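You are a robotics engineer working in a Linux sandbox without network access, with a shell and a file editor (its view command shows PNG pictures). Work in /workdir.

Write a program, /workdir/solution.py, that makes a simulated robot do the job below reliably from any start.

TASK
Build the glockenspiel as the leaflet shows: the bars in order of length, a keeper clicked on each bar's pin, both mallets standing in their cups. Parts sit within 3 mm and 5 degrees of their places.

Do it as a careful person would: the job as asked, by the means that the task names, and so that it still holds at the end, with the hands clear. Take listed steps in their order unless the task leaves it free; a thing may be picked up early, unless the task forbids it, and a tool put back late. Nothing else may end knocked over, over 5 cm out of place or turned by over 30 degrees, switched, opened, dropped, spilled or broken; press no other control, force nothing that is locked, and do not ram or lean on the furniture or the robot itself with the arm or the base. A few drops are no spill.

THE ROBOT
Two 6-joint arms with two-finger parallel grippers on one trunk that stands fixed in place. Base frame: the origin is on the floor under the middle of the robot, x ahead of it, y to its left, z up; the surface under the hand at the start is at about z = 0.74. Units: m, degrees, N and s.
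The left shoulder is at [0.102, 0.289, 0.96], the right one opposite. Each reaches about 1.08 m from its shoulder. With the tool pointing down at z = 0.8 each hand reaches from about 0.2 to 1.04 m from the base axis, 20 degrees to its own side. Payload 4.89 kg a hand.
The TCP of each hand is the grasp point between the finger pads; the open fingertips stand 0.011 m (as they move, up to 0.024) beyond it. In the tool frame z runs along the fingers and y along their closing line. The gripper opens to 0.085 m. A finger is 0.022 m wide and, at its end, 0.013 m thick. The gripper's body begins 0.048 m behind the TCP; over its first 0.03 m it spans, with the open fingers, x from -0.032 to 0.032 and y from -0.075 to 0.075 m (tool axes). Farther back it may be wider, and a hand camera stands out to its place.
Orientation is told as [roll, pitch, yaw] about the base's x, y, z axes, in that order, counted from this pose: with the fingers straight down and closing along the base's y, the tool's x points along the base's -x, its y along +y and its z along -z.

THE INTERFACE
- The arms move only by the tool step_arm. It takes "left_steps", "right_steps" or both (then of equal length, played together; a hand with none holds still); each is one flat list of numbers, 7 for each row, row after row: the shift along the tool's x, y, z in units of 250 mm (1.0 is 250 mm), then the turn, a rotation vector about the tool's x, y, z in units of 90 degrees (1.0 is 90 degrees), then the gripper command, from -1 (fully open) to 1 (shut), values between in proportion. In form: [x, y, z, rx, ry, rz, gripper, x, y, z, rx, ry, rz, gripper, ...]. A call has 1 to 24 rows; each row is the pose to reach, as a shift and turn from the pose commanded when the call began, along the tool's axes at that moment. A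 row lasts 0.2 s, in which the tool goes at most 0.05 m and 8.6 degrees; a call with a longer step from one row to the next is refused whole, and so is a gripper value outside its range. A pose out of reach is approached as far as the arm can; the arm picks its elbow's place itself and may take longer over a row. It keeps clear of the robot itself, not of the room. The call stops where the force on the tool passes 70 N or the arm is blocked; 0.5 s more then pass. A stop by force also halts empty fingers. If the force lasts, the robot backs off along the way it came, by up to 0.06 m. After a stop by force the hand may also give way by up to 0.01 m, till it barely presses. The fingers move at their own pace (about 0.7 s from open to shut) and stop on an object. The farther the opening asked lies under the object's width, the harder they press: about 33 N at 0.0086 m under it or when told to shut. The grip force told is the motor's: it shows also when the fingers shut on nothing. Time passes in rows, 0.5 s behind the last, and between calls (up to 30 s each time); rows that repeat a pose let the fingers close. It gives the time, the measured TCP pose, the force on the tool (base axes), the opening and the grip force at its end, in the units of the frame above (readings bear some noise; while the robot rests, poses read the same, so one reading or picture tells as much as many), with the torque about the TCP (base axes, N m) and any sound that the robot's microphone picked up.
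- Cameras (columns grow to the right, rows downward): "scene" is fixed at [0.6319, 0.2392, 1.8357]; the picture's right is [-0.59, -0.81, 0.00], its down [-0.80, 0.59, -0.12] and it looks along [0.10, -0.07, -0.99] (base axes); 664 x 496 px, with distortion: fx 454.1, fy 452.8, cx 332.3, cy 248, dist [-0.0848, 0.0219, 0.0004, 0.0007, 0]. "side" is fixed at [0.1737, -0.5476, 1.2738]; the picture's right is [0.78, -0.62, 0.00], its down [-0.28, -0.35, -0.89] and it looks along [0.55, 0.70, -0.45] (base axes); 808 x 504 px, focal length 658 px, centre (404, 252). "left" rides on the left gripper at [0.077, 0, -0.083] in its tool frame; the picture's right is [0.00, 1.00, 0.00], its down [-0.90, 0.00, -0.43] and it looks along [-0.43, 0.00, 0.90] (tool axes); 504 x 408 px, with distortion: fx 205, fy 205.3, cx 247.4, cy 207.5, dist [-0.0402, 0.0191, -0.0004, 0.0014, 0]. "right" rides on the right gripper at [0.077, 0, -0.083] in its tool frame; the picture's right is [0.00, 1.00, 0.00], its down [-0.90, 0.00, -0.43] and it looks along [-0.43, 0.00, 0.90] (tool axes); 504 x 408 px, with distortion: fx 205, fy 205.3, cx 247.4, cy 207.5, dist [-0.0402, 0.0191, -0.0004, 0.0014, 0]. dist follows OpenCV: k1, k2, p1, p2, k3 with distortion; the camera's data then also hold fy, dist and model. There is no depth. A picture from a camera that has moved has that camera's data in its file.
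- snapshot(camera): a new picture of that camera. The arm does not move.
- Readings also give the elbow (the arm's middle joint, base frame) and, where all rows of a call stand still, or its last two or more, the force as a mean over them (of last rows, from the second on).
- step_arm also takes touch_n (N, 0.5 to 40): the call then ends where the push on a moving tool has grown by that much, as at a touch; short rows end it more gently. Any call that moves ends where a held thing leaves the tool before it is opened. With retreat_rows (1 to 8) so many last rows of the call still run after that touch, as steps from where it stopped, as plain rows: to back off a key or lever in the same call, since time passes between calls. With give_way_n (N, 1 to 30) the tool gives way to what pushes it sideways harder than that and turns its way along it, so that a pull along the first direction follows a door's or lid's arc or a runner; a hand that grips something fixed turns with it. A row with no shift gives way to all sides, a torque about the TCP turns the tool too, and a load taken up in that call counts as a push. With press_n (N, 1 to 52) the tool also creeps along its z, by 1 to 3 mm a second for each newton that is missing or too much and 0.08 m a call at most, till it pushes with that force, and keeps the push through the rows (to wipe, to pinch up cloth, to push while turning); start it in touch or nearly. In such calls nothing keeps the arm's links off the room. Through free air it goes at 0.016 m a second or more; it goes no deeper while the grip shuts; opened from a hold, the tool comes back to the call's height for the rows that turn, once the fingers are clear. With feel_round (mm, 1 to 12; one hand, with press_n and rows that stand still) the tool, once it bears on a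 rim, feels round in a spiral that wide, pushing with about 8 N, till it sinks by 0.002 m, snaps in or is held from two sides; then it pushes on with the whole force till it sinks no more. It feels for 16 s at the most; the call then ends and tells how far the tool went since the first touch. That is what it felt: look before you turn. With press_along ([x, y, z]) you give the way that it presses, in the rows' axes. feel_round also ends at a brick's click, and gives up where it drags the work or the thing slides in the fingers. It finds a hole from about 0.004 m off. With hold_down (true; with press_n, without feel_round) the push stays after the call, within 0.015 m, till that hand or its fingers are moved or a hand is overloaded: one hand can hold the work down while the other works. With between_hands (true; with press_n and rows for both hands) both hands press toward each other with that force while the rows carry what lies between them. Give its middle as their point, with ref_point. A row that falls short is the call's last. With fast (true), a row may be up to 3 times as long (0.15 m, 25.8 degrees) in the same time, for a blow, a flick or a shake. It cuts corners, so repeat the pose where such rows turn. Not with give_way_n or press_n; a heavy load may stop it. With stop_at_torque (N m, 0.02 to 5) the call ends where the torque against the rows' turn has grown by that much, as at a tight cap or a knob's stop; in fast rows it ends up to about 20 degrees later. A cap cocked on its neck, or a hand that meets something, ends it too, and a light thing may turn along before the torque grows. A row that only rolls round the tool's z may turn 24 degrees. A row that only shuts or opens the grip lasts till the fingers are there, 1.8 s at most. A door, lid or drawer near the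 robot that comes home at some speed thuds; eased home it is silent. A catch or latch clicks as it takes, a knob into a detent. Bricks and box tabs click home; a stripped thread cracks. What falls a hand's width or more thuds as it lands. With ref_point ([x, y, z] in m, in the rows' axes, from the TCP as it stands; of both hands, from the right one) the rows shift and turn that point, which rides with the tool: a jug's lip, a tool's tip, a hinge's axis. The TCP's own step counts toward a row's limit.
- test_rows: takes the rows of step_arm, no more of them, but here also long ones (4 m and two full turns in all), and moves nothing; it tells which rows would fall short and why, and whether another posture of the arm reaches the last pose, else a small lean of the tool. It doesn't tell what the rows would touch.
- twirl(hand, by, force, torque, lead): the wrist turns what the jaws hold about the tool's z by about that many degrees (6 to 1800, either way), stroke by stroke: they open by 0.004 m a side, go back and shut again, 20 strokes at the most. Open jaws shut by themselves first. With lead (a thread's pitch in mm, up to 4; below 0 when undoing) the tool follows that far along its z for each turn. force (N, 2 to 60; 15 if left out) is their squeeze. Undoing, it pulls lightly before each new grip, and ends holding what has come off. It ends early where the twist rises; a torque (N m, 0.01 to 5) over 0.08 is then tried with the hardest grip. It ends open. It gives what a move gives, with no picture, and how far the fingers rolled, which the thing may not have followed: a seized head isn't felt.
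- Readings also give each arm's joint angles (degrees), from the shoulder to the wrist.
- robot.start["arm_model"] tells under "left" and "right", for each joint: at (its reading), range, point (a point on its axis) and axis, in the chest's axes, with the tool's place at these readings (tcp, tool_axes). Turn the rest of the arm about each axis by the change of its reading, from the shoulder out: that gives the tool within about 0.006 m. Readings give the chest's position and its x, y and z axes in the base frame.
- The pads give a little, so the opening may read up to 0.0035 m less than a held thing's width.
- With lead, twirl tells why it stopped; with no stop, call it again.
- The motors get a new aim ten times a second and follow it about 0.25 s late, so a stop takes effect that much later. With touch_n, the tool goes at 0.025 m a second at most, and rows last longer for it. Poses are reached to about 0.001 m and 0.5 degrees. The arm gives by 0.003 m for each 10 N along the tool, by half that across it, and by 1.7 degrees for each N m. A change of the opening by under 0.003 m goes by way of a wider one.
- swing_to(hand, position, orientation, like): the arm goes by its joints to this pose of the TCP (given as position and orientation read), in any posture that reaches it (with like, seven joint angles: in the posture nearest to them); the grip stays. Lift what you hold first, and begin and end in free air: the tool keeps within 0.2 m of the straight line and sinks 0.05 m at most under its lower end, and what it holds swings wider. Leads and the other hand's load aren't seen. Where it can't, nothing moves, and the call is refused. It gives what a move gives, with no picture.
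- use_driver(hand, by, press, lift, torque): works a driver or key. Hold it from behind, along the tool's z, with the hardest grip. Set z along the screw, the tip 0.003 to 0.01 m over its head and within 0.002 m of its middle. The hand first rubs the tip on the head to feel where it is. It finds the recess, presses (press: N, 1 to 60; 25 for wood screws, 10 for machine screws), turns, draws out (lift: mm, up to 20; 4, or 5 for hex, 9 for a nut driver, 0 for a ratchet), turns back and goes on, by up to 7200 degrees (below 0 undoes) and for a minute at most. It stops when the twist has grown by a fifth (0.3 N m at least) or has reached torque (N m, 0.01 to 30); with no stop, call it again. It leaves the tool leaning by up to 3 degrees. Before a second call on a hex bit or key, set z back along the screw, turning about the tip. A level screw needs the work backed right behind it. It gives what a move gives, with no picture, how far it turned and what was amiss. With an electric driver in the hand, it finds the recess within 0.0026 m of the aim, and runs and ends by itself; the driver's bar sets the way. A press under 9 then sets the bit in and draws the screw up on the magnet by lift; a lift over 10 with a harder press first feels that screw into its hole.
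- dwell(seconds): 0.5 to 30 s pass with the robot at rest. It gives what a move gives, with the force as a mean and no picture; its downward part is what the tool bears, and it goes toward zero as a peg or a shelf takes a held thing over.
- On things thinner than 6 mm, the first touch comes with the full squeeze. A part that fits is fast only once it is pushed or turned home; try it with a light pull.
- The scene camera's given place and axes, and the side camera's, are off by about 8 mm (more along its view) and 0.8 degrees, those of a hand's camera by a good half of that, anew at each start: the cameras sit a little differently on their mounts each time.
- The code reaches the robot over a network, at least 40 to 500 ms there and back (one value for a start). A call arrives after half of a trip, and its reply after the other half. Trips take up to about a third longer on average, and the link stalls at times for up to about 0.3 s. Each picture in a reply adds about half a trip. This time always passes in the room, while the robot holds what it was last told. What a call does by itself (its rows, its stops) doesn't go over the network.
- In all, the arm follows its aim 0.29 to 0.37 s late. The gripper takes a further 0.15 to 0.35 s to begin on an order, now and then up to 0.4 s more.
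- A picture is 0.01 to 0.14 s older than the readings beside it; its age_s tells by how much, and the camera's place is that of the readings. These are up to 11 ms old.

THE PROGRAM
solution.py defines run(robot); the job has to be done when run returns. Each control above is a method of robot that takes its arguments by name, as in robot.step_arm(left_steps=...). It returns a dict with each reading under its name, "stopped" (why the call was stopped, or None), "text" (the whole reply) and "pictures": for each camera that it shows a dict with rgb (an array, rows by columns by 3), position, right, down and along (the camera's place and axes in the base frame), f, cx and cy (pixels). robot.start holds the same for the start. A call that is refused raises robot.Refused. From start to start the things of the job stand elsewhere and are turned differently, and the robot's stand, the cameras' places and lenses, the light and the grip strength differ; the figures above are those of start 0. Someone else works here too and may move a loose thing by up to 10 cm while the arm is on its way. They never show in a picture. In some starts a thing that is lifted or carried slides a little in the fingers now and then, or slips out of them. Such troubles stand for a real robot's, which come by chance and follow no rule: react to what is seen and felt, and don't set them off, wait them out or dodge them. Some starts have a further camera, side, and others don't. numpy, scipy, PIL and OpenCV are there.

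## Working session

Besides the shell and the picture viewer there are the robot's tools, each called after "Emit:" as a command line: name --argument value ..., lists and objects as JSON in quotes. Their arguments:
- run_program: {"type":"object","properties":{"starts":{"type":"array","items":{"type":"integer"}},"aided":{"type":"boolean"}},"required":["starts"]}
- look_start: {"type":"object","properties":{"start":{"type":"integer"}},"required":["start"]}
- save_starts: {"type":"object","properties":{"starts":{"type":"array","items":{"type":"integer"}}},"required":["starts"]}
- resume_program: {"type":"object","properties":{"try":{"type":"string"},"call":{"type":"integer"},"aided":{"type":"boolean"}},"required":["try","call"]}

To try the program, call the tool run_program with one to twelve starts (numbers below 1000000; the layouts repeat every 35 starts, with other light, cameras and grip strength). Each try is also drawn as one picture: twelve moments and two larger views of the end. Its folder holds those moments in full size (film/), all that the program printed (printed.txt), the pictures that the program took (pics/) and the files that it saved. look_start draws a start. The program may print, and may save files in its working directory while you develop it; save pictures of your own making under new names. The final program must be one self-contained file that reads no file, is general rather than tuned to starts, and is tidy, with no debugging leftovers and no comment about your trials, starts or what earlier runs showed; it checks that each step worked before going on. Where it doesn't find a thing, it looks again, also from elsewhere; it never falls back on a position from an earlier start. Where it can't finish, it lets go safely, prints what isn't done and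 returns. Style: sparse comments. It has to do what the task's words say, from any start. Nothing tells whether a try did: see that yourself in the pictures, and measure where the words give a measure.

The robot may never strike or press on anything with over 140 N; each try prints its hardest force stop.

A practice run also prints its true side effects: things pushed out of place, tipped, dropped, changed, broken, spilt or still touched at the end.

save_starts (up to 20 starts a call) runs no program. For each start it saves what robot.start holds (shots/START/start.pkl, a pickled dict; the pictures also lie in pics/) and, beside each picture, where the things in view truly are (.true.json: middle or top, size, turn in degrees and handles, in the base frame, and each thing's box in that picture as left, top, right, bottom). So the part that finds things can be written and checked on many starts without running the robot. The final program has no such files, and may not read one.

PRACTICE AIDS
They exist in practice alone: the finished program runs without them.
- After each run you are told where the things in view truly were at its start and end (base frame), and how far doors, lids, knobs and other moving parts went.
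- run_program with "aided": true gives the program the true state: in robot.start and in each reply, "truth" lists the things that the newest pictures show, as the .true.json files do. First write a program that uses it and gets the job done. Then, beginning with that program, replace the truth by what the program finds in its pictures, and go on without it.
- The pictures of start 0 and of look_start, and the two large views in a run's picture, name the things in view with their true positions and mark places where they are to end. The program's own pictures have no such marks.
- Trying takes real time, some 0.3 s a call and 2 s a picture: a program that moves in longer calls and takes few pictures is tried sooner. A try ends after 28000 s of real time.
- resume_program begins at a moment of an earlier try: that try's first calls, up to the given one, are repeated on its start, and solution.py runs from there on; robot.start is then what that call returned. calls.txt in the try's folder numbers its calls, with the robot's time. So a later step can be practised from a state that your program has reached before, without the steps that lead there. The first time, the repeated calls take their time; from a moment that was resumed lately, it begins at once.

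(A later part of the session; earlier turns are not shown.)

View /workdir/my/a.png

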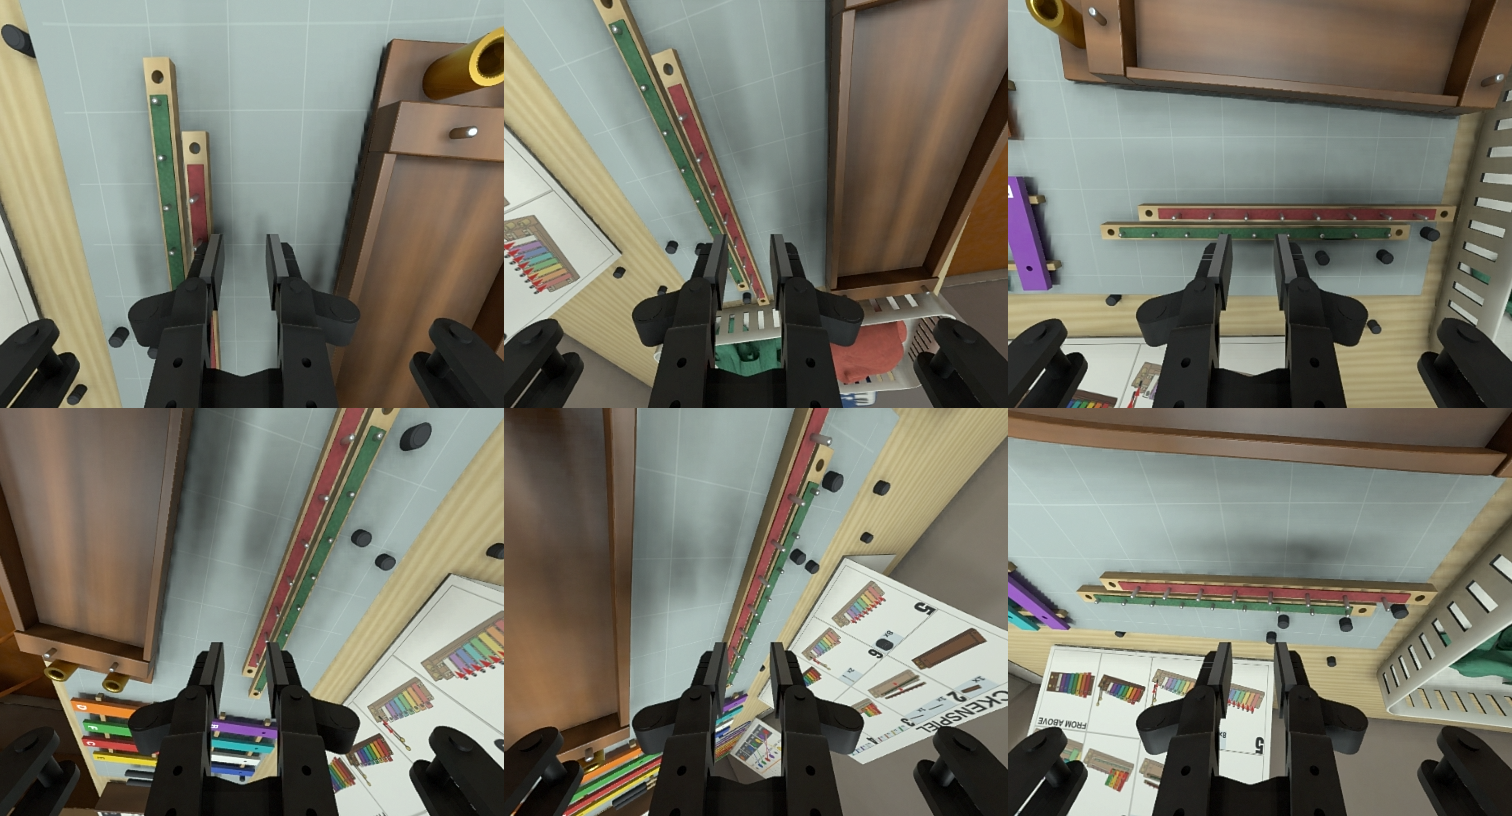

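```bash
cd /workdir && wc -l src/*.py && cat src/a_base.py src/b_arm.py
```

```text
   119 src/a_base.py
   128 src/b_arm.py
   104 src/c_view.py
   267 src/d_fit.py
    86 src/d_search.py
   186 src/e_parts.py
   302 src/f_find.py
   176 src/g_hand.py
   257 src/h_plan.py
   561 src/i_job.py
  2186 total
"""Builds the glockenspiel: two rails, eight bars, eight keepers, two mallets."""
import collections
import itertools

import cv2
import numpy as np
from scipy.optimize import least_squares
from scipy.spatial.transform import Rotation

MM = 0.001
AHEAD, LEFT, UP = np.eye(3)
DOWNWARD = np.diag([-1.0, 1.0, -1.0])


class Trouble(Exception):
    """A step did not work."""


# ---------------------------------------------------------------- geometry

def unit(v):
    v = np.asarray(v, float)
    return v / np.maximum(np.linalg.norm(v, axis=-1, keepdims=True), 1e-12)


def dist(a, b=0.0):
    return float(np.linalg.norm(np.subtract(a, b)))


def rot(vector):
    return cv2.Rodrigues(np.array(vector, float))[0]


def rotvec(R):
    return Rotation.from_matrix(R).as_rotvec()


def about(axis, degrees):
    return rot(unit(axis) * np.radians(degrees))


def between(a, b):
    """Rotation vector of the shortest turn from direction a to direction b."""
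    a, b = unit(a), unit(b)
    c = np.cross(a, b)
    if dist(c) < 1e-9 and a @ b < 0:
        return np.pi * unit(np.cross(a, [0.6, 0.8, 0.0]))
    return unit(c) * np.arctan2(dist(c), a @ b)


def angle(a, b):
    return float(np.degrees(np.arccos(np.clip(unit(a) @ unit(b), -1, 1))))


def wrap(degrees, period=360.0):
    return (degrees + period / 2) % period - period / 2


def bearing(v):
    return float(np.degrees(np.arctan2(v[1], v[0])))


class Pose:
    def __init__(self, p=(0, 0, 0), R=np.eye(3)):
        self.p, self.R = np.array(p, float), np.array(R, float)

    def __matmul__(self, other):
        return Pose(self.R @ other.p + self.p, self.R @ other.R)

    def __call__(self, points):
        return np.asarray(points, float) @ self.R.T + self.p

    def inv(self):
        return Pose(-self.R.T @ self.p, self.R.T)

    def shifted(self, by):
        return Pose(self.p + by, self.R)

    def raised(self, by):
        return self.shifted(UP * by)

    def at_height(self, z):
        return self.raised(z - self.p[2])

    def nudged(self, x):
        """Shifted by x[:3] and turned by x[3:] in its own axes."""
        return self @ Pose(x[:3], rot(x[3:6]))

    def turn_to(self, other):
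        return float(np.degrees(dist(rotvec(self.R.T @ other.R))))

    @property
    def yaw(self):
        return bearing(self.R[:, 0])

    @property
    def tilt(self):
        return angle(self.R[:, 2], UP)


def flat(x, y, z, yaw=0.0):
    return Pose([x, y, z], about(UP, yaw))


def tool_axes(yaw=0.0, pitch=0.0):
    """Fingers down, turned by yaw; a positive pitch lifts the camera, a negative one lowers it."""
    return about(UP, yaw) @ about(LEFT, pitch) @ DOWNWARD


def withdrawn(tool, by, axial=False):
    """The tool moved upward in the plane of its pads, or (axial) twice as far back along its fingers."""
    closing = tool.R[:, 1]
    return tool.shifted(by * (-2 * tool.R[:, 2] if axial else unit(UP - closing[2] * closing)))


def same(a, b, shift=0.5 * MM, turn=0.5):
    return dist(a.p, b.p) < shift and a.turn_to(b) < turn


# ---------------------------------------------------------------- arms

class Kinematics:
    JOINTS = [0, 1, 3, 4, 5, 6]

    def __init__(self, model, chest):
        pick = lambda key: np.array(model[key], float)[self.JOINTS]
        self.zero, self.limits = pick("at"), pick("range")
        self.points, self.axes = chest(pick("point")), unit(pick("axis")) @ chest.R.T
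        axes = np.array(model["tool_axes"], float).T
        self.tool = chest @ Pose(model["tcp"], Rotation.from_matrix(axes).as_matrix())

    def forward(self, q):
        T, points, axes = Pose(), [], []
        for turn, point, axis in zip(np.radians(q - self.zero), self.points, self.axes):
            points.append(T(point))
            axes.append(T.R @ axis)
            R = rot(axis * turn)
            T = T @ Pose(point - R @ point, R)
        return T @ self.tool, np.array(points), np.array(axes)

    def solve(self, goal, elbow=9.0):
        """Joint angles for a pose with the elbow up, or None."""
        q = self.zero.copy()
        out = goal.p - 0.24 * goal.R[:, 2] - self.points[0]
        if dist(out) > 0.94:
            return None
        swing = wrap(bearing(out) - bearing(self.tool.p - self.points[0]))
        q[0] += swing * self.axes[0, 2]
        for step in range(40):
            T, points, axes = self.forward(q)
            if step == 0:
                spin = rotvec(T.R.T @ rot(between(goal.R[:, 2], T.R[:, 2])) @ goal.R)[2]
                q[5] += np.degrees(spin) * np.sign(axes[5] @ T.R[:, 2])
                continue
            error = np.r_[goal.p - T.p, 0.3 * rotvec(goal.R @ T.R.T)]
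            if dist(error) < 3e-4:
                q[5] = wrap(q[5])
                inside = (q > self.limits[:, 0] + 4).all() and (q < self.limits[:, 1] - 4).all()
                return q if inside and q[2] > elbow and 20 < q[4] < 160 else None
            J = np.vstack([np.cross(axes, T.p - points).T, 0.3 * axes.T])
            change = np.degrees(J.T @ np.linalg.solve(J @ J.T + 2e-5 * np.eye(6), error))
            q += change * min(1.0, 25.0 / np.abs(change).max())
            q[2] = max(q[2], 3.0)
        return None


class Arm:
    FULL = 0.085

    def __init__(self, robot, name):
        self.robot, self.name = robot, name
        start = robot.start
        chest = Pose(start["chest position"], np.array(start["chest axes"], float).T)
        self.kin = Kinematics(start["arm_model"][name], chest)
        self.side = 1 if name == "left" else -1
        self.bias = np.zeros(3)
        self.note(start)
        self.aim = self.pose
        self.opening = self.FULL if self.width > 0.08 else self.width

    def note(self, reply):
        read = lambda key: reply[f"{self.name}_{key}"]
        R = Rotation.from_euler("xyz", read("orientation"), degrees=True).as_matrix() @ DOWNWARD
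        self.pose = Pose(read("position") + self.bias, R)
        self.force = np.array(read("force"), float)
        self.width, self.squeeze = read("gripper_width"), read("finger_force")
        self.joints = np.array(read("joint angles"), float)[Kinematics.JOINTS]
        self.stopped, self.text = reply["stopped"], reply["text"]

    def reaches(self, pose, elbow=9.0):
        return self.kin.solve(pose, elbow) is not None

    def _heading(self, pose, q):
        """Lean and yaw of the tool, the yaw unwrapped as the wrist has to turn."""
        lean = between(-UP, pose.R[:, 2])
        yaw = bearing((rot(lean).T @ pose.R @ DOWNWARD)[:, 0])
        wrist = self.side * (q[5] - q[0])
        return np.r_[lean, np.radians(wrist + wrap(yaw - wrist))]

    def path(self, stops, speed=0.2, turning=38.0, ease=True):
        """The rows from the commanded pose through the stops, slowing down at the end."""
        rows, here = [], self.aim
        heading = self._heading(here, self.joints)
        for stop in stops:
            q = self.kin.solve(stop, 4)
            if q is None:
                raise Trouble(f"the {self.name} hand does not reach {stop.p.round(3)}")
            goal = self._heading(stop, q)
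            turn = np.degrees(dist(goal[:3], heading[:3]) + abs(goal[3] - heading[3]))
            n = int(np.ceil(5 * max(dist(stop.p, here.p) / speed, turn / turning, 0.01)))
            shares = list(np.arange(1, n + 1) / n)
            if ease and stop is stops[-1] and (dist(stop.p, here.p) / n > 8 * MM or turn / n > 2):
                shares[-1:] = [1 - 0.35 / n, 1 - 0.08 / n, 1.0]
            for s in shares:
                h = heading + s * (goal - heading)
                rows.append(Pose(here.p + s * (stop.p - here.p), rot(h[:3]) @ rot(UP * h[3]) @ DOWNWARD))
            here, heading = stop, goal
        return rows

    def play(self, rows, **options):
        """Runs the rows; False if the call ended early."""
        grip = float(np.clip(1 - 2 * self.opening / self.FULL, -1, 1))
        while rows:
            part, rows, steps = rows[:24], rows[24:], []
            for row in part:
                change = self.aim.inv() @ row
                steps += [*(change.p / 0.25), *(rotvec(change.R) / (np.pi / 2)), grip]
            self.note(self.robot.step_arm(**{f"{self.name}_steps": [float(s) for s in steps]}, **options))
            self.aim = part[-1]
            if self.stopped or "out of reach" in self.text or "press_n" in options:
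                self.aim = self.pose
                return False
        # The commanded pose is not told; in free air the readings scatter about it.
        off = self.aim.inv() @ self.pose
        if dist(self.force) < 3:
            share = 1.0 if dist(off.p) > 5 * MM else 0.25
            self.aim = self.aim.nudged(share * np.r_[off.p, rotvec(off.R)])
        return True

    def move(self, *stops, speed=0.2, turning=38.0, **options):
        return self.play(self.path(stops, speed, turning), **options)

    def grip(self, opening):
        self.opening = opening
        self.play([self.aim])
```

```bash
cd /workdir && cat src/g_hand.py src/h_plan.py
```

```text
# ---------------------------------------------------------------- a hand with its camera

class Body(Solids):
    """A hand's boxes and its wrist, which stands out toward the shoulder and hangs low when the tool leans that way."""

    def __init__(self, arm, boxes):
        super().__init__(boxes)
        self.shoulder, self.side = arm.kin.points[0], arm.side
        self.housings = Solids([Box([-175, -42, -42], [45, 42, 42]), Box([-145, 0, -45], [-55, 190 * arm.side, 45])])

    def wrist(self, pose):
        centre = pose([0, 0, -0.24])
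        out = (centre - self.shoulder)[:2]
        across = about(UP, bearing(out) + self.side * np.degrees(0.135 / dist(out))) @ LEFT
        along = unit(np.cross(pose.R[:, 2], across))
        return Pose(centre, np.c_[along, across, np.cross(along, across)])

    def gap(self, pose, other, far=0.04):
        return min(super().gap(pose, other, far), self.housings.gap(self.wrist(pose), other, far))

    def lowest(self, pose):
        return min(super().lowest(pose), self.housings.lowest(self.wrist(pose)))


class Hand(Arm):
    """An arm that keeps clear of what the room holds, and knows what it carries."""

    def __init__(self, robot, name, room):
        self.load, self.hold, self.held_width, self.plan = None, None, 0.0, None
        super().__init__(robot, name)
        self.room, self.other = room, None
        self.mount, self.grey = Pose(), (150, 150, 150)
        self.home = Pose([0.43, 0.5 * self.side, 1.03], tool_axes())

    def look(self):
        picture = self.robot.snapshot(camera=self.name)["pictures"][self.name]
        return View(picture, self.mount, self.grey, self.pose, finger_boxes(self.width))

    def calibrate(self, views, landmarks):
        """Finds how the camera sits, and how far the told tool position is from the camera's world."""
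        good = calibrate(views, landmarks)
        self.mount = views[0].mount
        A = np.vstack([np.c_[np.eye(3), view.tool.R] for view in views] + [0.3 * np.eye(3, 6)[2:]])
        b = np.concatenate([view.given.p - view.tool.p for view in views] + [[0]])
        shift = np.linalg.lstsq(A, b, rcond=None)[0][:3]
        self.bias, self.pose, self.aim = self.bias + shift, self.pose.shifted(shift), self.aim.shifted(shift)
        for view in views:
            view.tool = view.tool.shifted(shift)
            view.adjust(self.mount, self.grey)
        return good

    def body(self):
        load = self.load.boxes(self.hold) if self.load else []
        return Body(self, hand_boxes(self.width if load else min(self.width, self.opening), self.opening) + load)

    def route(self, goal):
        """Stops on a clear way to a pose. A load stays low, so that a fall does little harm."""
        body, things, step = self.body(), self.room.solids(), 8 * MM
        floor, margin = (MAT_Z + 0.016, 0.011) if self.load else (MAT_Z + 0.066, 0.02)
        for end in (self.aim, goal):
            margin = np.clip(0.9 * max(body.gap(end.raised(h), things) for h in (0, 0.03, 0.06)), 3 * MM, margin)
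        best = (np.inf, None)
        for back in (0, 0.07, 0.16):
            vias = [end.shifted(-back * AHEAD) for end in (self.aim, goal) if back]
            if best[0] < max(self.aim.p[2], goal.p[2], 0.85) + 0.05 or not all(self.reaches(via, 4) for via in vias):
                continue
            rows = [self.aim, *self.path([*vias, goal], 0.075, 20, ease=False)]
            own = np.array([row.p[2] for row in rows])
            z = np.ceil((own + floor - [body.lowest(row) for row in rows]) / step) * step
            for i, row in enumerate(rows):
                while body.gap(row.at_height(z[i]), things) < margin:
                    z[i] += step
            i = np.arange(len(z))
            z = (z - 3 * step * np.maximum(np.abs(i[:, None] - i) - 1, 0)).max(1)
            z = np.maximum(z, own * (not self.load or i % i[-1] == 0))
            z = np.minimum(np.maximum.accumulate(z), np.maximum.accumulate(z[::-1])[::-1])
            rows = [row.at_height(height) for row, height in zip(rows, z)]
            bends = np.abs(np.diff([row.p for row in rows], 2, axis=0)).max(1, initial=0) > 0.7 * MM
            stops = [*itertools.compress(rows, [z[0] > own[0], *bends, z[-1] > own[-1]]), goal]
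            cost = z.max() + 0.3 * back
            if (cost < best[0] and all(body.gap(row, things) > 0.8 * margin for row in rows[1:-1])
                    and all(self.reaches(stop, 4) for stop in stops)):
                best = (cost, stops)
        if not best[1]:
            raise Trouble(f"there is no clear way for the {self.name} hand")
        return best[1]

    def travel(self, goal):
        self.other.park()
        near = dist(goal.p[:2], self.aim.p[:2]) < 5 * MM and goal.turn_to(self.aim) < 4
        if not self.move(*([goal] if near else self.route(goal)), speed=0.13 if self.load else 0.22):
            raise Trouble(f"the {self.name} hand was stopped on its way")

    def park(self):
        if dist(self.aim.p, self.home.p) > 0.02:
            self.move(*self.route(self.home), speed=0.22)

    def viewpoint(self, target, distance, yaw, pitch, used):
        """A pose near the one asked for, with as free a sight of the target as can be had, unlike those used."""
        body, things, options = self.body(), self.room.solids(), []
        outward = np.cross(unit((target - self.kin.points[0]) * [1, 1, 0]), UP)
        walls = [box for box in self.room.near(target, distance) if box.distance(target) > 4 * MM]
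        points = target + np.vstack([barrel((0, 8))[::5, [1, 2, 0]], -3 * UP]) * MM
        points = points[[all(box.distance(point) > 0 for box in walls) for point in points]]
        ways = itertools.product((0, 20, -20, 45, -45, 80, -80), (0, 12, 24, 36), (0, 20, -20), (1, 1.25, 1.6))
        for turn, lean, raised, farther in ways:
            R = about(outward, lean) @ tool_axes(yaw + turn, pitch + raised)
            sight = R @ unit([-0.3, 0, 0.95])
            if sight[2] < -0.6:
                alike = sum(max(0.0, 25 - angle(sight, pose.R @ [-0.3, 0, 0.95])) for pose in used)
                cost = abs(turn) + 1.5 * lean + abs(raised) + 90 * farther + 3 * alike
                options.append((cost, target - sight * distance * farther, R))
        eyes = np.repeat([eye for _, eye, _ in options], len(points), axis=0)
        hidden = np.zeros(len(eyes), bool)
        for box in walls:
            hidden |= box.hides(eyes, np.tile(points, (len(options), 1)))
        costs = [cost for cost, _, _ in options] + 35 * hidden.reshape(len(options), -1).sum(1)
        for _, eye, R in (options[i] for i in np.argsort(costs)):
            pose = Pose(eye - R @ [0.077, 0, -0.083], R)
            if (body.gap(pose, things) > 0.012 and body.lowest(pose) > MAT_Z + 0.016
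                    and self.reaches(pose) and self.reaches(pose.at_height(max(0.86, pose.p[2])))):
                return pose
        return None

    def watch(self, target, distance, *angles):
        """Pictures of a place, from each (yaw, pitch) that can be had."""
        poses, views = [], []
        for yaw, pitch in angles:
            poses += filter(None, [self.viewpoint(np.array(target), distance, yaw, pitch, poses)])
        while poses:
            poses.sort(key=self.aim.turn_to)
            self.travel(poses.pop(0))
            views.append(self.look())
        return views

    def steady(self, goal, within=0.7 * MM):
        """Goes to a pose close by, and again if the tool comes to rest beside it."""
        for _ in range(3):
            if not self.move(goal, speed=0.025, touch_n=5) or dist(self.pose.p[:2], goal.p[:2]) < within:
                break
            self.aim = self.aim.shifted(0.3 * (self.pose.p - self.aim.p))

    def lower(self, goal, force=5.0, speed=0.012):
        """Goes down till it is there or touches; gives the height that is left."""
        self.move(goal, speed=speed, touch_n=force)
        return self.pose.p[2] - goal.p[2]

    def feel(self, force, radius):
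        """Feels for a hole straight below and pushes in."""
        self.play([self.aim] * 2, press_n=force, feel_round=radius, press_along=list(map(float, -self.aim.R[2])))

    def take(self, part, grip):
        """Shuts the fingers, which centre the part between them."""
        self.grip(0.0)
        if abs(self.width - grip.width) > grip.tolerance:
            self.release(grip.opening, grip.axial)
            raise Trouble(f"the fingers missed the {part.name}")
        off = self.pose.inv() @ part.pose @ grip.tool
        self.hold = Pose(off.p * [1, 0, 1], rot(rotvec(off.R) * [0, 1, 0])) @ grip.tool.inv()
        self.load, self.held_width, part.pose = part, self.width, None

    def note(self, reply):
        super().note(reply)
        if self.load and ("left the tool" in (self.stopped or "") or self.width < self.held_width - 5 * MM):
            part, self.load = self.load, None
            part.pose, part.astray, self.aim = self.pose @ self.hold, True, self.pose
            self.opening = self.held_width + 6 * MM
            raise Trouble(f"the {part.name} slipped out")

    def release(self, opening, axial=False):
        if self.load:
            self.load.pose, self.load = self.pose @ self.hold, None
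        self.grip(opening)
        self.move(withdrawn(self.aim, 0.025, axial), speed=0.08)


# ---------------------------------------------------------------- choosing grips

class Grip:
    """The tool's pose in a part's frame, with a point of the part `depth` behind the fingertips."""

    def __init__(self, cost, point, R, width, opening, depth, slide=0.0, tolerance=3.2, rolls=((0, 0),), axial=False):
        self.cost, self.width, self.opening, self.tolerance = cost, width * MM, opening * MM, tolerance * MM
        self.tool = Pose(np.array(point) * MM - R @ [slide * MM, 0, fingertip(self.width) - depth * MM], R)
        self.rolls = rolls  # cost and roll of each way to lay the part down again
        self.axial = axial  # the hand comes along its fingers, not from above

    def corners(self):
        return self.tool([[x * 11 * MM, 0, fingertip(self.width)] for x in (1, -1)])


def depth_for(R, reach, slide=0.0):
    """The depth at which the lowest corner of the fingertips is `reach` under the point."""
    return (reach - 11 * abs(R[2, 0]) - slide * R[2, 0]) / -R[2, 2]


def rail_grips():
    for yaw, pitch, along, opening in itertools.product((0, 180), (10, 0, -15, 25), (45, 20, 0, -25, 70), (26, 21)):
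        R = tool_axes(yaw, pitch)
        cost = abs(pitch - 10) / 3 + abs(along - 45) / 4 + (26 - opening)
        yield Grip(cost, [along * np.sign(R[0, 0]), 0, 8], R, 16, opening, depth_for(R, 5.8))


def bar_grips():
    ways = itertools.product((0, 180), (0, -12, -22, 12), (0, -15, 15, -30, 30), (36, 31), (7.3, 4.8))
    for yaw, pitch, along, opening, reach in ways:
        R = tool_axes(yaw, pitch)
        cost = yaw / 40 + abs(pitch) / 3 + abs(along) / 4 + (36 - opening) + (7.3 - reach)
        yield Grip(cost, [along, 0, 0], R, 26, opening, depth_for(R, reach))


def mallet_grips(axial=False):
    for pitch, along, opening, reach in itertools.product((45, 52, 38, 60), (45, 50), (26, 19), (12.5, 4.8)):
        R = tool_axes(0, pitch)
        cost = abs(pitch - 47) / 3 + (along - 45) + (26 - opening) + (12.5 - reach)
        yield Grip(cost, [along + (12.5 - reach) / 2, 0, 0], R, 12, opening, depth_for(R, reach), axial=axial)


def loose_grips(part):
    """Grips for a stick that lies anyhow, good enough to lay it on the mat."""
    bar, rail = part.name.endswith("bar"), part.name.endswith("rail")
    for face in (0, 90, 180, -90):
        lean = wrap(-part.roll() - face)
        width, height = part.section[::-1] if face % 180 else part.section
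        if abs(lean) > 58:
            continue
        for skew in {0, round(np.clip(lean, -12, 12) / 4) * 4, round(np.clip(lean, -24, 24) / 4) * 4}:
            c, s, held = np.cos(np.radians(skew)), abs(np.sin(np.radians(skew))), min(height, 12)
            side = about(AHEAD, face + skew)
            point = part.middle / MM + about(AHEAD, face) @ UP * (height - held) / 2
            tip = np.sign(face) * 25 if bar and face % 180 else 0
            rolls = [(35 * (face == 180) + 35 * (rail and face != 0), tip - face - skew)]
            ways = itertools.product((0, 180), (0, 15, -15, 30), (0, 16.5, -16.5, 33, -33), (10, 5), (1.3, 2.8))
            for yaw, pitch, along, spare, short in ways:
                R = tool_axes(yaw, pitch)
                tilt = angle(part.pose.R @ side @ R[:, 2], -UP)
                cost = tilt / 3 + abs(skew) / 3 + abs(along) / 5 + (10 - spare) + 4 * (face % 180 > 0) + 12 * (short > 2)
                yield Grip(cost, point + along * AHEAD, side @ R, width, width * c + held * s + spare,
                           depth_for(R, (held * c + width * s) / 2 - short), tolerance=3.2 + skew ** 2 / 150, rolls=rolls)


def pin_grips(rail):
    """Grips by a pin, to set a rail up that lies on its side."""
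    side = np.sign(rail.roll())
    for x, pitch in itertools.product(PINS[rail.colour][3:-3], (12, 0)):
        R = about(AHEAD, -90 * side) @ tool_axes(90 * side, -pitch)
        rolls = [(abs(end - 55) / 4, side * (90 - pitch - end)) for end in (55, 61, 48)]
        yield Grip(abs(x) / 4 + (12 - pitch) / 4, [x, 0, 25.5], R, 4, 12, depth_for(tool_axes(0, pitch), 5.5), rolls=rolls)


def flip_grips(bar):
    """Slanting grips for a bar that lies on its face."""
    for yaw, pitch, spare in itertools.product((0, 180), (45, 38, 52, -32), (10, 5)):
        R = tool_axes(yaw, pitch)
        along = np.sign(R[0, 2]) * (45 - bar.length / MM / 2)
        yield Grip(abs(abs(pitch) - 45) / 4 + (10 - spare), [along, 0, -6], about(AHEAD, 180) @ R, 26, 26 + spare,
                   depth_for(R, 4.8), rolls=None)


def flip_way(bar, grip):
    """The bar's far end stands on the mat, just past upright, and the bar pivots down between the pads."""
    pinch = max(grip.corners(), key=lambda corner: corner[2]) * [1, 0, 0] + bar.middle
    lever = bar.length / 2 - np.sign(grip.tool.R[0, 2]) * pinch[0]
    pitch, way = np.degrees(np.arcsin(-grip.tool.R[2, 0])), []
    for k in np.linspace(1, 0, 7):
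        R = about(LEFT, 15 + k * (90 - abs(pitch))) @ tool_axes(180 * (pitch > 0))
        point = about(LEFT, -75 * k) @ AHEAD * lever - AHEAD * (bar.length / 2 + 0.02 * k)
        pose = Pose(point - R @ grip.tool.inv()(pinch), R)
        way.append(pose.raised(max(0.0, 3 * MM - Solids(hand_boxes(grip.width)).lowest(pose))))
    return way


def stick_ways(part, grip):
    """Ways to lay a stick on the mat, as costs and tool poses."""
    if grip.rolls is None:
        yield 0, flip_way(part, grip)
    for cost, roll in grip.rolls or ():
        pose = Pose(R=about(AHEAD, roll)) @ Pose(-part.middle)
        tool = pose.raised(-Solids(part.bulk).lowest(pose)) @ grip.tool
        fall = max(0.0, 1.25 * MM - Solids(hand_boxes(grip.width + 0.012)[1::4]).lowest(tool))
        if fall < 8 * MM:
            yield cost + fall / MM, [tool.raised(fall)]


def keeper_grips(keeper, square):
    """Grips from all round; `square` is the yaw of the edges between which the fingers may have to fit."""
    upright = keeper.tilt % 180 == 0
    ways = itertools.product(range(0, 360, 15), (0, 10, -10, 20, -20, 30, -30, 45, -40), (0, 4, -4, 7, -7), (24, 19))
    for yaw, pitch, slide, opening in ways:
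        yaw += square - keeper.pose.yaw
        R = tool_axes(yaw, pitch)
        depth = depth_for(R, keeper.height / MM - 2.2, slide)
        askew = 0 if upright else abs(wrap(yaw, 90))
        if depth > (-0.5 if upright else 0.8) and (opening > 19 or askew < 8):
            cost = abs(pitch) / 6 + abs(slide) / 1.5 + 2 * max(0, 2.5 - depth) + askew ** 2 / 60 + (24 - opening)
            cost += abs(wrap(keeper.pose.yaw + yaw)) / 90
            for axial in (False, True)[:1 + (abs(pitch) >= 20)]:
                yield Grip(cost + 8 * axial, [0, 0, 0], R, 13, opening, depth, slide, axial=axial)


def tight_grips(keeper, square):
    """Grips for a keeper between a step and a wall, good enough to get it out: the hand also leans sideways."""
    leans = [(0, pitch) for pitch in (0, 7, -7, 12, -12)] + [(lean, 0) for lean in (5, -5, 10, -10)]
    for yaw, (lean, pitch), slide in itertools.product(range(0, 360, 90), leans, np.arange(-9, 9.1, 1.5)):
        yaw += square - keeper.pose.yaw
        R = tool_axes(yaw, pitch) @ about(AHEAD, lean)
        askew = 0 if keeper.tilt % 180 == 0 else abs(wrap(yaw, 90))
        opening = 17.5 + askew / 10
        reach = keeper.height / MM - 1.6 - (opening / 2 + 13) * abs(R[2, 1])
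        cost = 15 + abs(lean) + abs(pitch) / 6 + slide ** 2 / 12 + abs(wrap(keeper.pose.yaw + yaw)) / 90
        yield Grip(cost, [0, 0, 0], R, 13, opening, depth_for(R, reach, slide), slide, tolerance=3.2 + askew / 20)


def keeper_ways(keeper, grip):
    """Ways to set a keeper down, the cheaper the fewer moves it takes from there."""
    for pitch in (0, 20, -20, 35, -38, 45, 54, 61):
        turn = tool_axes(0, pitch) @ grip.tool.R.T
        tilt, under = angle(turn @ keeper.axis, UP), -(keeper.points @ turn[2]).min()
        fall = max(0.5 * MM, 1.6 * MM - (grip.corners() @ turn[2]).min() - under)
        moves = max(0, tilt - 12) / 50 if tilt < 30 else 1.3 if 60 < tilt < 122 else 2.4
        if fall < 6 * MM:
            yield 25 * moves + 1.5 * fall / MM + abs(pitch) / 20, [Pose(UP * (under + fall), turn) @ grip.tool]


class Plan:
    def __init__(self, hand, grip, site, way, spread):
        self.hand, self.grip, self.site, self.way, self.opening = hand, grip, site, way, grip.width + spread


class Planner:
    """Finds the cheapest hand, grip and goal that keep the hand clear and within reach."""

    def __init__(self, room, hands):
        self.room, self.hands = room, hands
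        self.failed = []  # tool poses at which a grip went wrong

    def penalty(self, hand, body, pose, things, axial=False):
        if body.gap(pose, self.room.ground()) < 0.9 * MM or body.lowest(pose) < TABLE_Z:
            return np.inf
        gap = np.inf
        for height in (0, 0.012, 0.03, 0.06):
            gap = min(gap, body.gap(withdrawn(pose, min(height, 0.03), axial).raised(max(0.0, height - 0.03)), things))
            if gap < 0.2 * MM:
                return np.inf
        q = hand.kin.solve(pose, 14)
        if q is None or not hand.reaches(pose.at_height(max(0.86, pose.p[2] + 0.04))):
            return np.inf
        failures = sum(same(pose.nudged([0, 0, 0, 0, 0, turn]), other, 0.012, 28) for other in self.failed for turn in (0, np.pi))
        return 1.5 * max(0.0, 4 - gap / MM) ** 2 + max(0.0, 30 - q[2]) / 4 + 15 * failures

    def plan(self, part, grips, sites, ways=None, spread=6 * MM, limit=200.0, ignore=None):
        """Sites come with their costs; `ways` gives the costs and tool poses there for a grip."""
        things = self.room.solids(part, ignore)
        holders = [hand for hand in self.hands if hand.load is part]
        busy = max(self.hands, key=lambda hand: dist(hand.aim.p, hand.home.p))
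        sites, best, known = sorted(sites, key=lambda s: s[0]), (limit, None), {}

        def penalty(hand, pose, width, opening, axial=False):
            key = (hand.name, opening, axial, *pose.p.round(4), *pose.R.round(2).ravel())
            if key not in known:
                known[key] = self.penalty(hand, Body(hand, hand_boxes(width, opening)), pose, things, axial)
            return known[key]

        for grip in sorted(grips, key=lambda grip: grip.cost) if sites else ():
            for hand in holders or self.hands:
                cost = grip.cost + 4 * (hand is not busy)
                if not holders and cost + sites[0][0] < best[0]:
                    cost += penalty(hand, part.pose @ grip.tool, grip.width, grip.opening, grip.axial)
                if cost + sites[0][0] >= best[0]:
                    continue
                for (effort, way), (extra, site) in itertools.product(ways(part, grip) if ways else [(0, [grip.tool])], sites):
                    total = cost + effort + extra
                    for pose in way:
                        if total < best[0]:
                            total += penalty(hand, site @ pose, grip.width, grip.width + spread) / len(way)
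                    if total < best[0]:
                        best = (total, Plan(hand, grip, site, [site @ pose for pose in way], spread))
        self.cost = best[0]
        return best[1]

    def free_sites(self, part, near):
        """Clear places on the mat, close to a point and to where both hands reach."""
        room, half = self.room, getattr(part, "length", 0.0) / 2
        spots = grid(np.arange(-144, 145, 18), np.arange(-330, 331, 30), 0) * MM
        yaws = np.array([0, 45, -45, 90, -90, 135, -135, 180])
        ways = np.c_[np.cos(np.radians(yaws)), np.sin(np.radians(yaws)), 0 * yaws]
        lines = spots[:, None, None] + ways[:, None] * np.linspace(-half, half, 11 if half else 1)[:, None]
        points = room.mat.pose(lines)
        clear = np.min([box.distance(points) for box in room.boxes(part, room.mat)], axis=(0, 3))
        clear = np.minimum(clear, ([0.19, 0.39] - np.abs(lines[..., :2])).min((2, 3)))
        spots = room.mat.pose(spots)
        far = 25 * np.linalg.norm(spots[:, :2] - [0.8, 0.12], axis=1) + 8 * np.linalg.norm(spots[:, :2] - near[:2], axis=1)
        cost, chosen = far[:, None] + 150 * np.maximum(0.055 - clear, 0) + np.abs(yaws) / 60, []
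        for i, k in zip(*np.unravel_index(np.argsort(cost, axis=None), cost.shape)):
            if clear[i, k] > 0.019 and sum(k == m for _, m in chosen) < 4 and all(
                    k != m or dist(spots[i], spots[j]) > 0.05 for j, m in chosen):
                chosen.append((i, k))
        return [(cost[i, k], flat(*spots[i], yaws[k] + room.mat.pose.yaw)) for i, k in chosen]

    def shove(self, part):
        """A hand and the two ends of a push, with shut fingers, that moves a stick along its length."""
        things, load = self.room.solids(part), Solids(part.boxes())
        middle, best = part.pose(part.middle), (np.inf, None)
        for hand, sign, yaw, length in itertools.product(self.hands, (1, -1), (0, 180), (0.11, 0.075, 0.04)):
            way = sign * unit(part.pose.R[:, 0] * [1, 1, 0])
            end = middle - sign * part.pose.R[:, 0] * part.length / 2
            start = Pose(end - 0.018 * way + UP * (fingertip(0.0) - 1.3 * MM), tool_axes(bearing(way) + yaw))
            stop = start.shifted(way * (length + 7 * MM))
            gaps = [load.gap(Pose(way * length * k), things) for k in (0, 0.25, 0.5, 0.75, 1)]
            if min(gaps) > min(gaps[0], 0) - MM and self.room.mat.boxes()[0].covers(middle + way * length, -0.02):
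                body = Body(hand, hand_boxes(0.0))
                cost = sum(self.penalty(hand, body, pose, things) for pose in (start, stop)) - 400 * length
                best = min(best, (cost, (hand, start, stop)), key=lambda b: b[0])
        return best[1]

    def drag(self, keeper):
        """A hand and the two ends of a stroke that draws a keeper into the open under the shut fingertips."""
        things, spot, best = self.room.solids(keeper), keeper.pose.p, (np.inf, None)
        walls = [box for box in self.room.near(spot, 0.1, keeper) if box.distance(spot) < box.distance(spot - 4 * MM * UP) + MM]
        offsets = grid(*[(0, 3, -3, 6, -6, 8, -8)] * 2, 0) * MM
        for turn in range(0, 360, 45):
            way = 0.03 * about(UP, turn + self.room.mat.pose.yaw) @ AHEAD
            clear = [min([0.04, *(box.distance(spot + k * way) for box in walls)]) for k in (0, 0.3, 0.6, 1)]
            for hand, yaw, offset in itertools.product(self.hands, (90, -90, 0), offsets) if min(clear) >= clear[0] else ():
                cost = 1000 * (dist(offset) - clear[-1])
                start = Pose(spot + offset + UP * (keeper.height + fingertip(0.0)), tool_axes(yaw + self.room.mat.pose.yaw))
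                for pose in (start, start.shifted(way)):
                    if cost < best[0]:
                        cost += self.penalty(hand, Body(hand, hand_boxes(0.0)), pose, things)
                best = min(best, (cost, (hand, start, start.shifted(way))), key=lambda b: b[0])
        return best[1]
```

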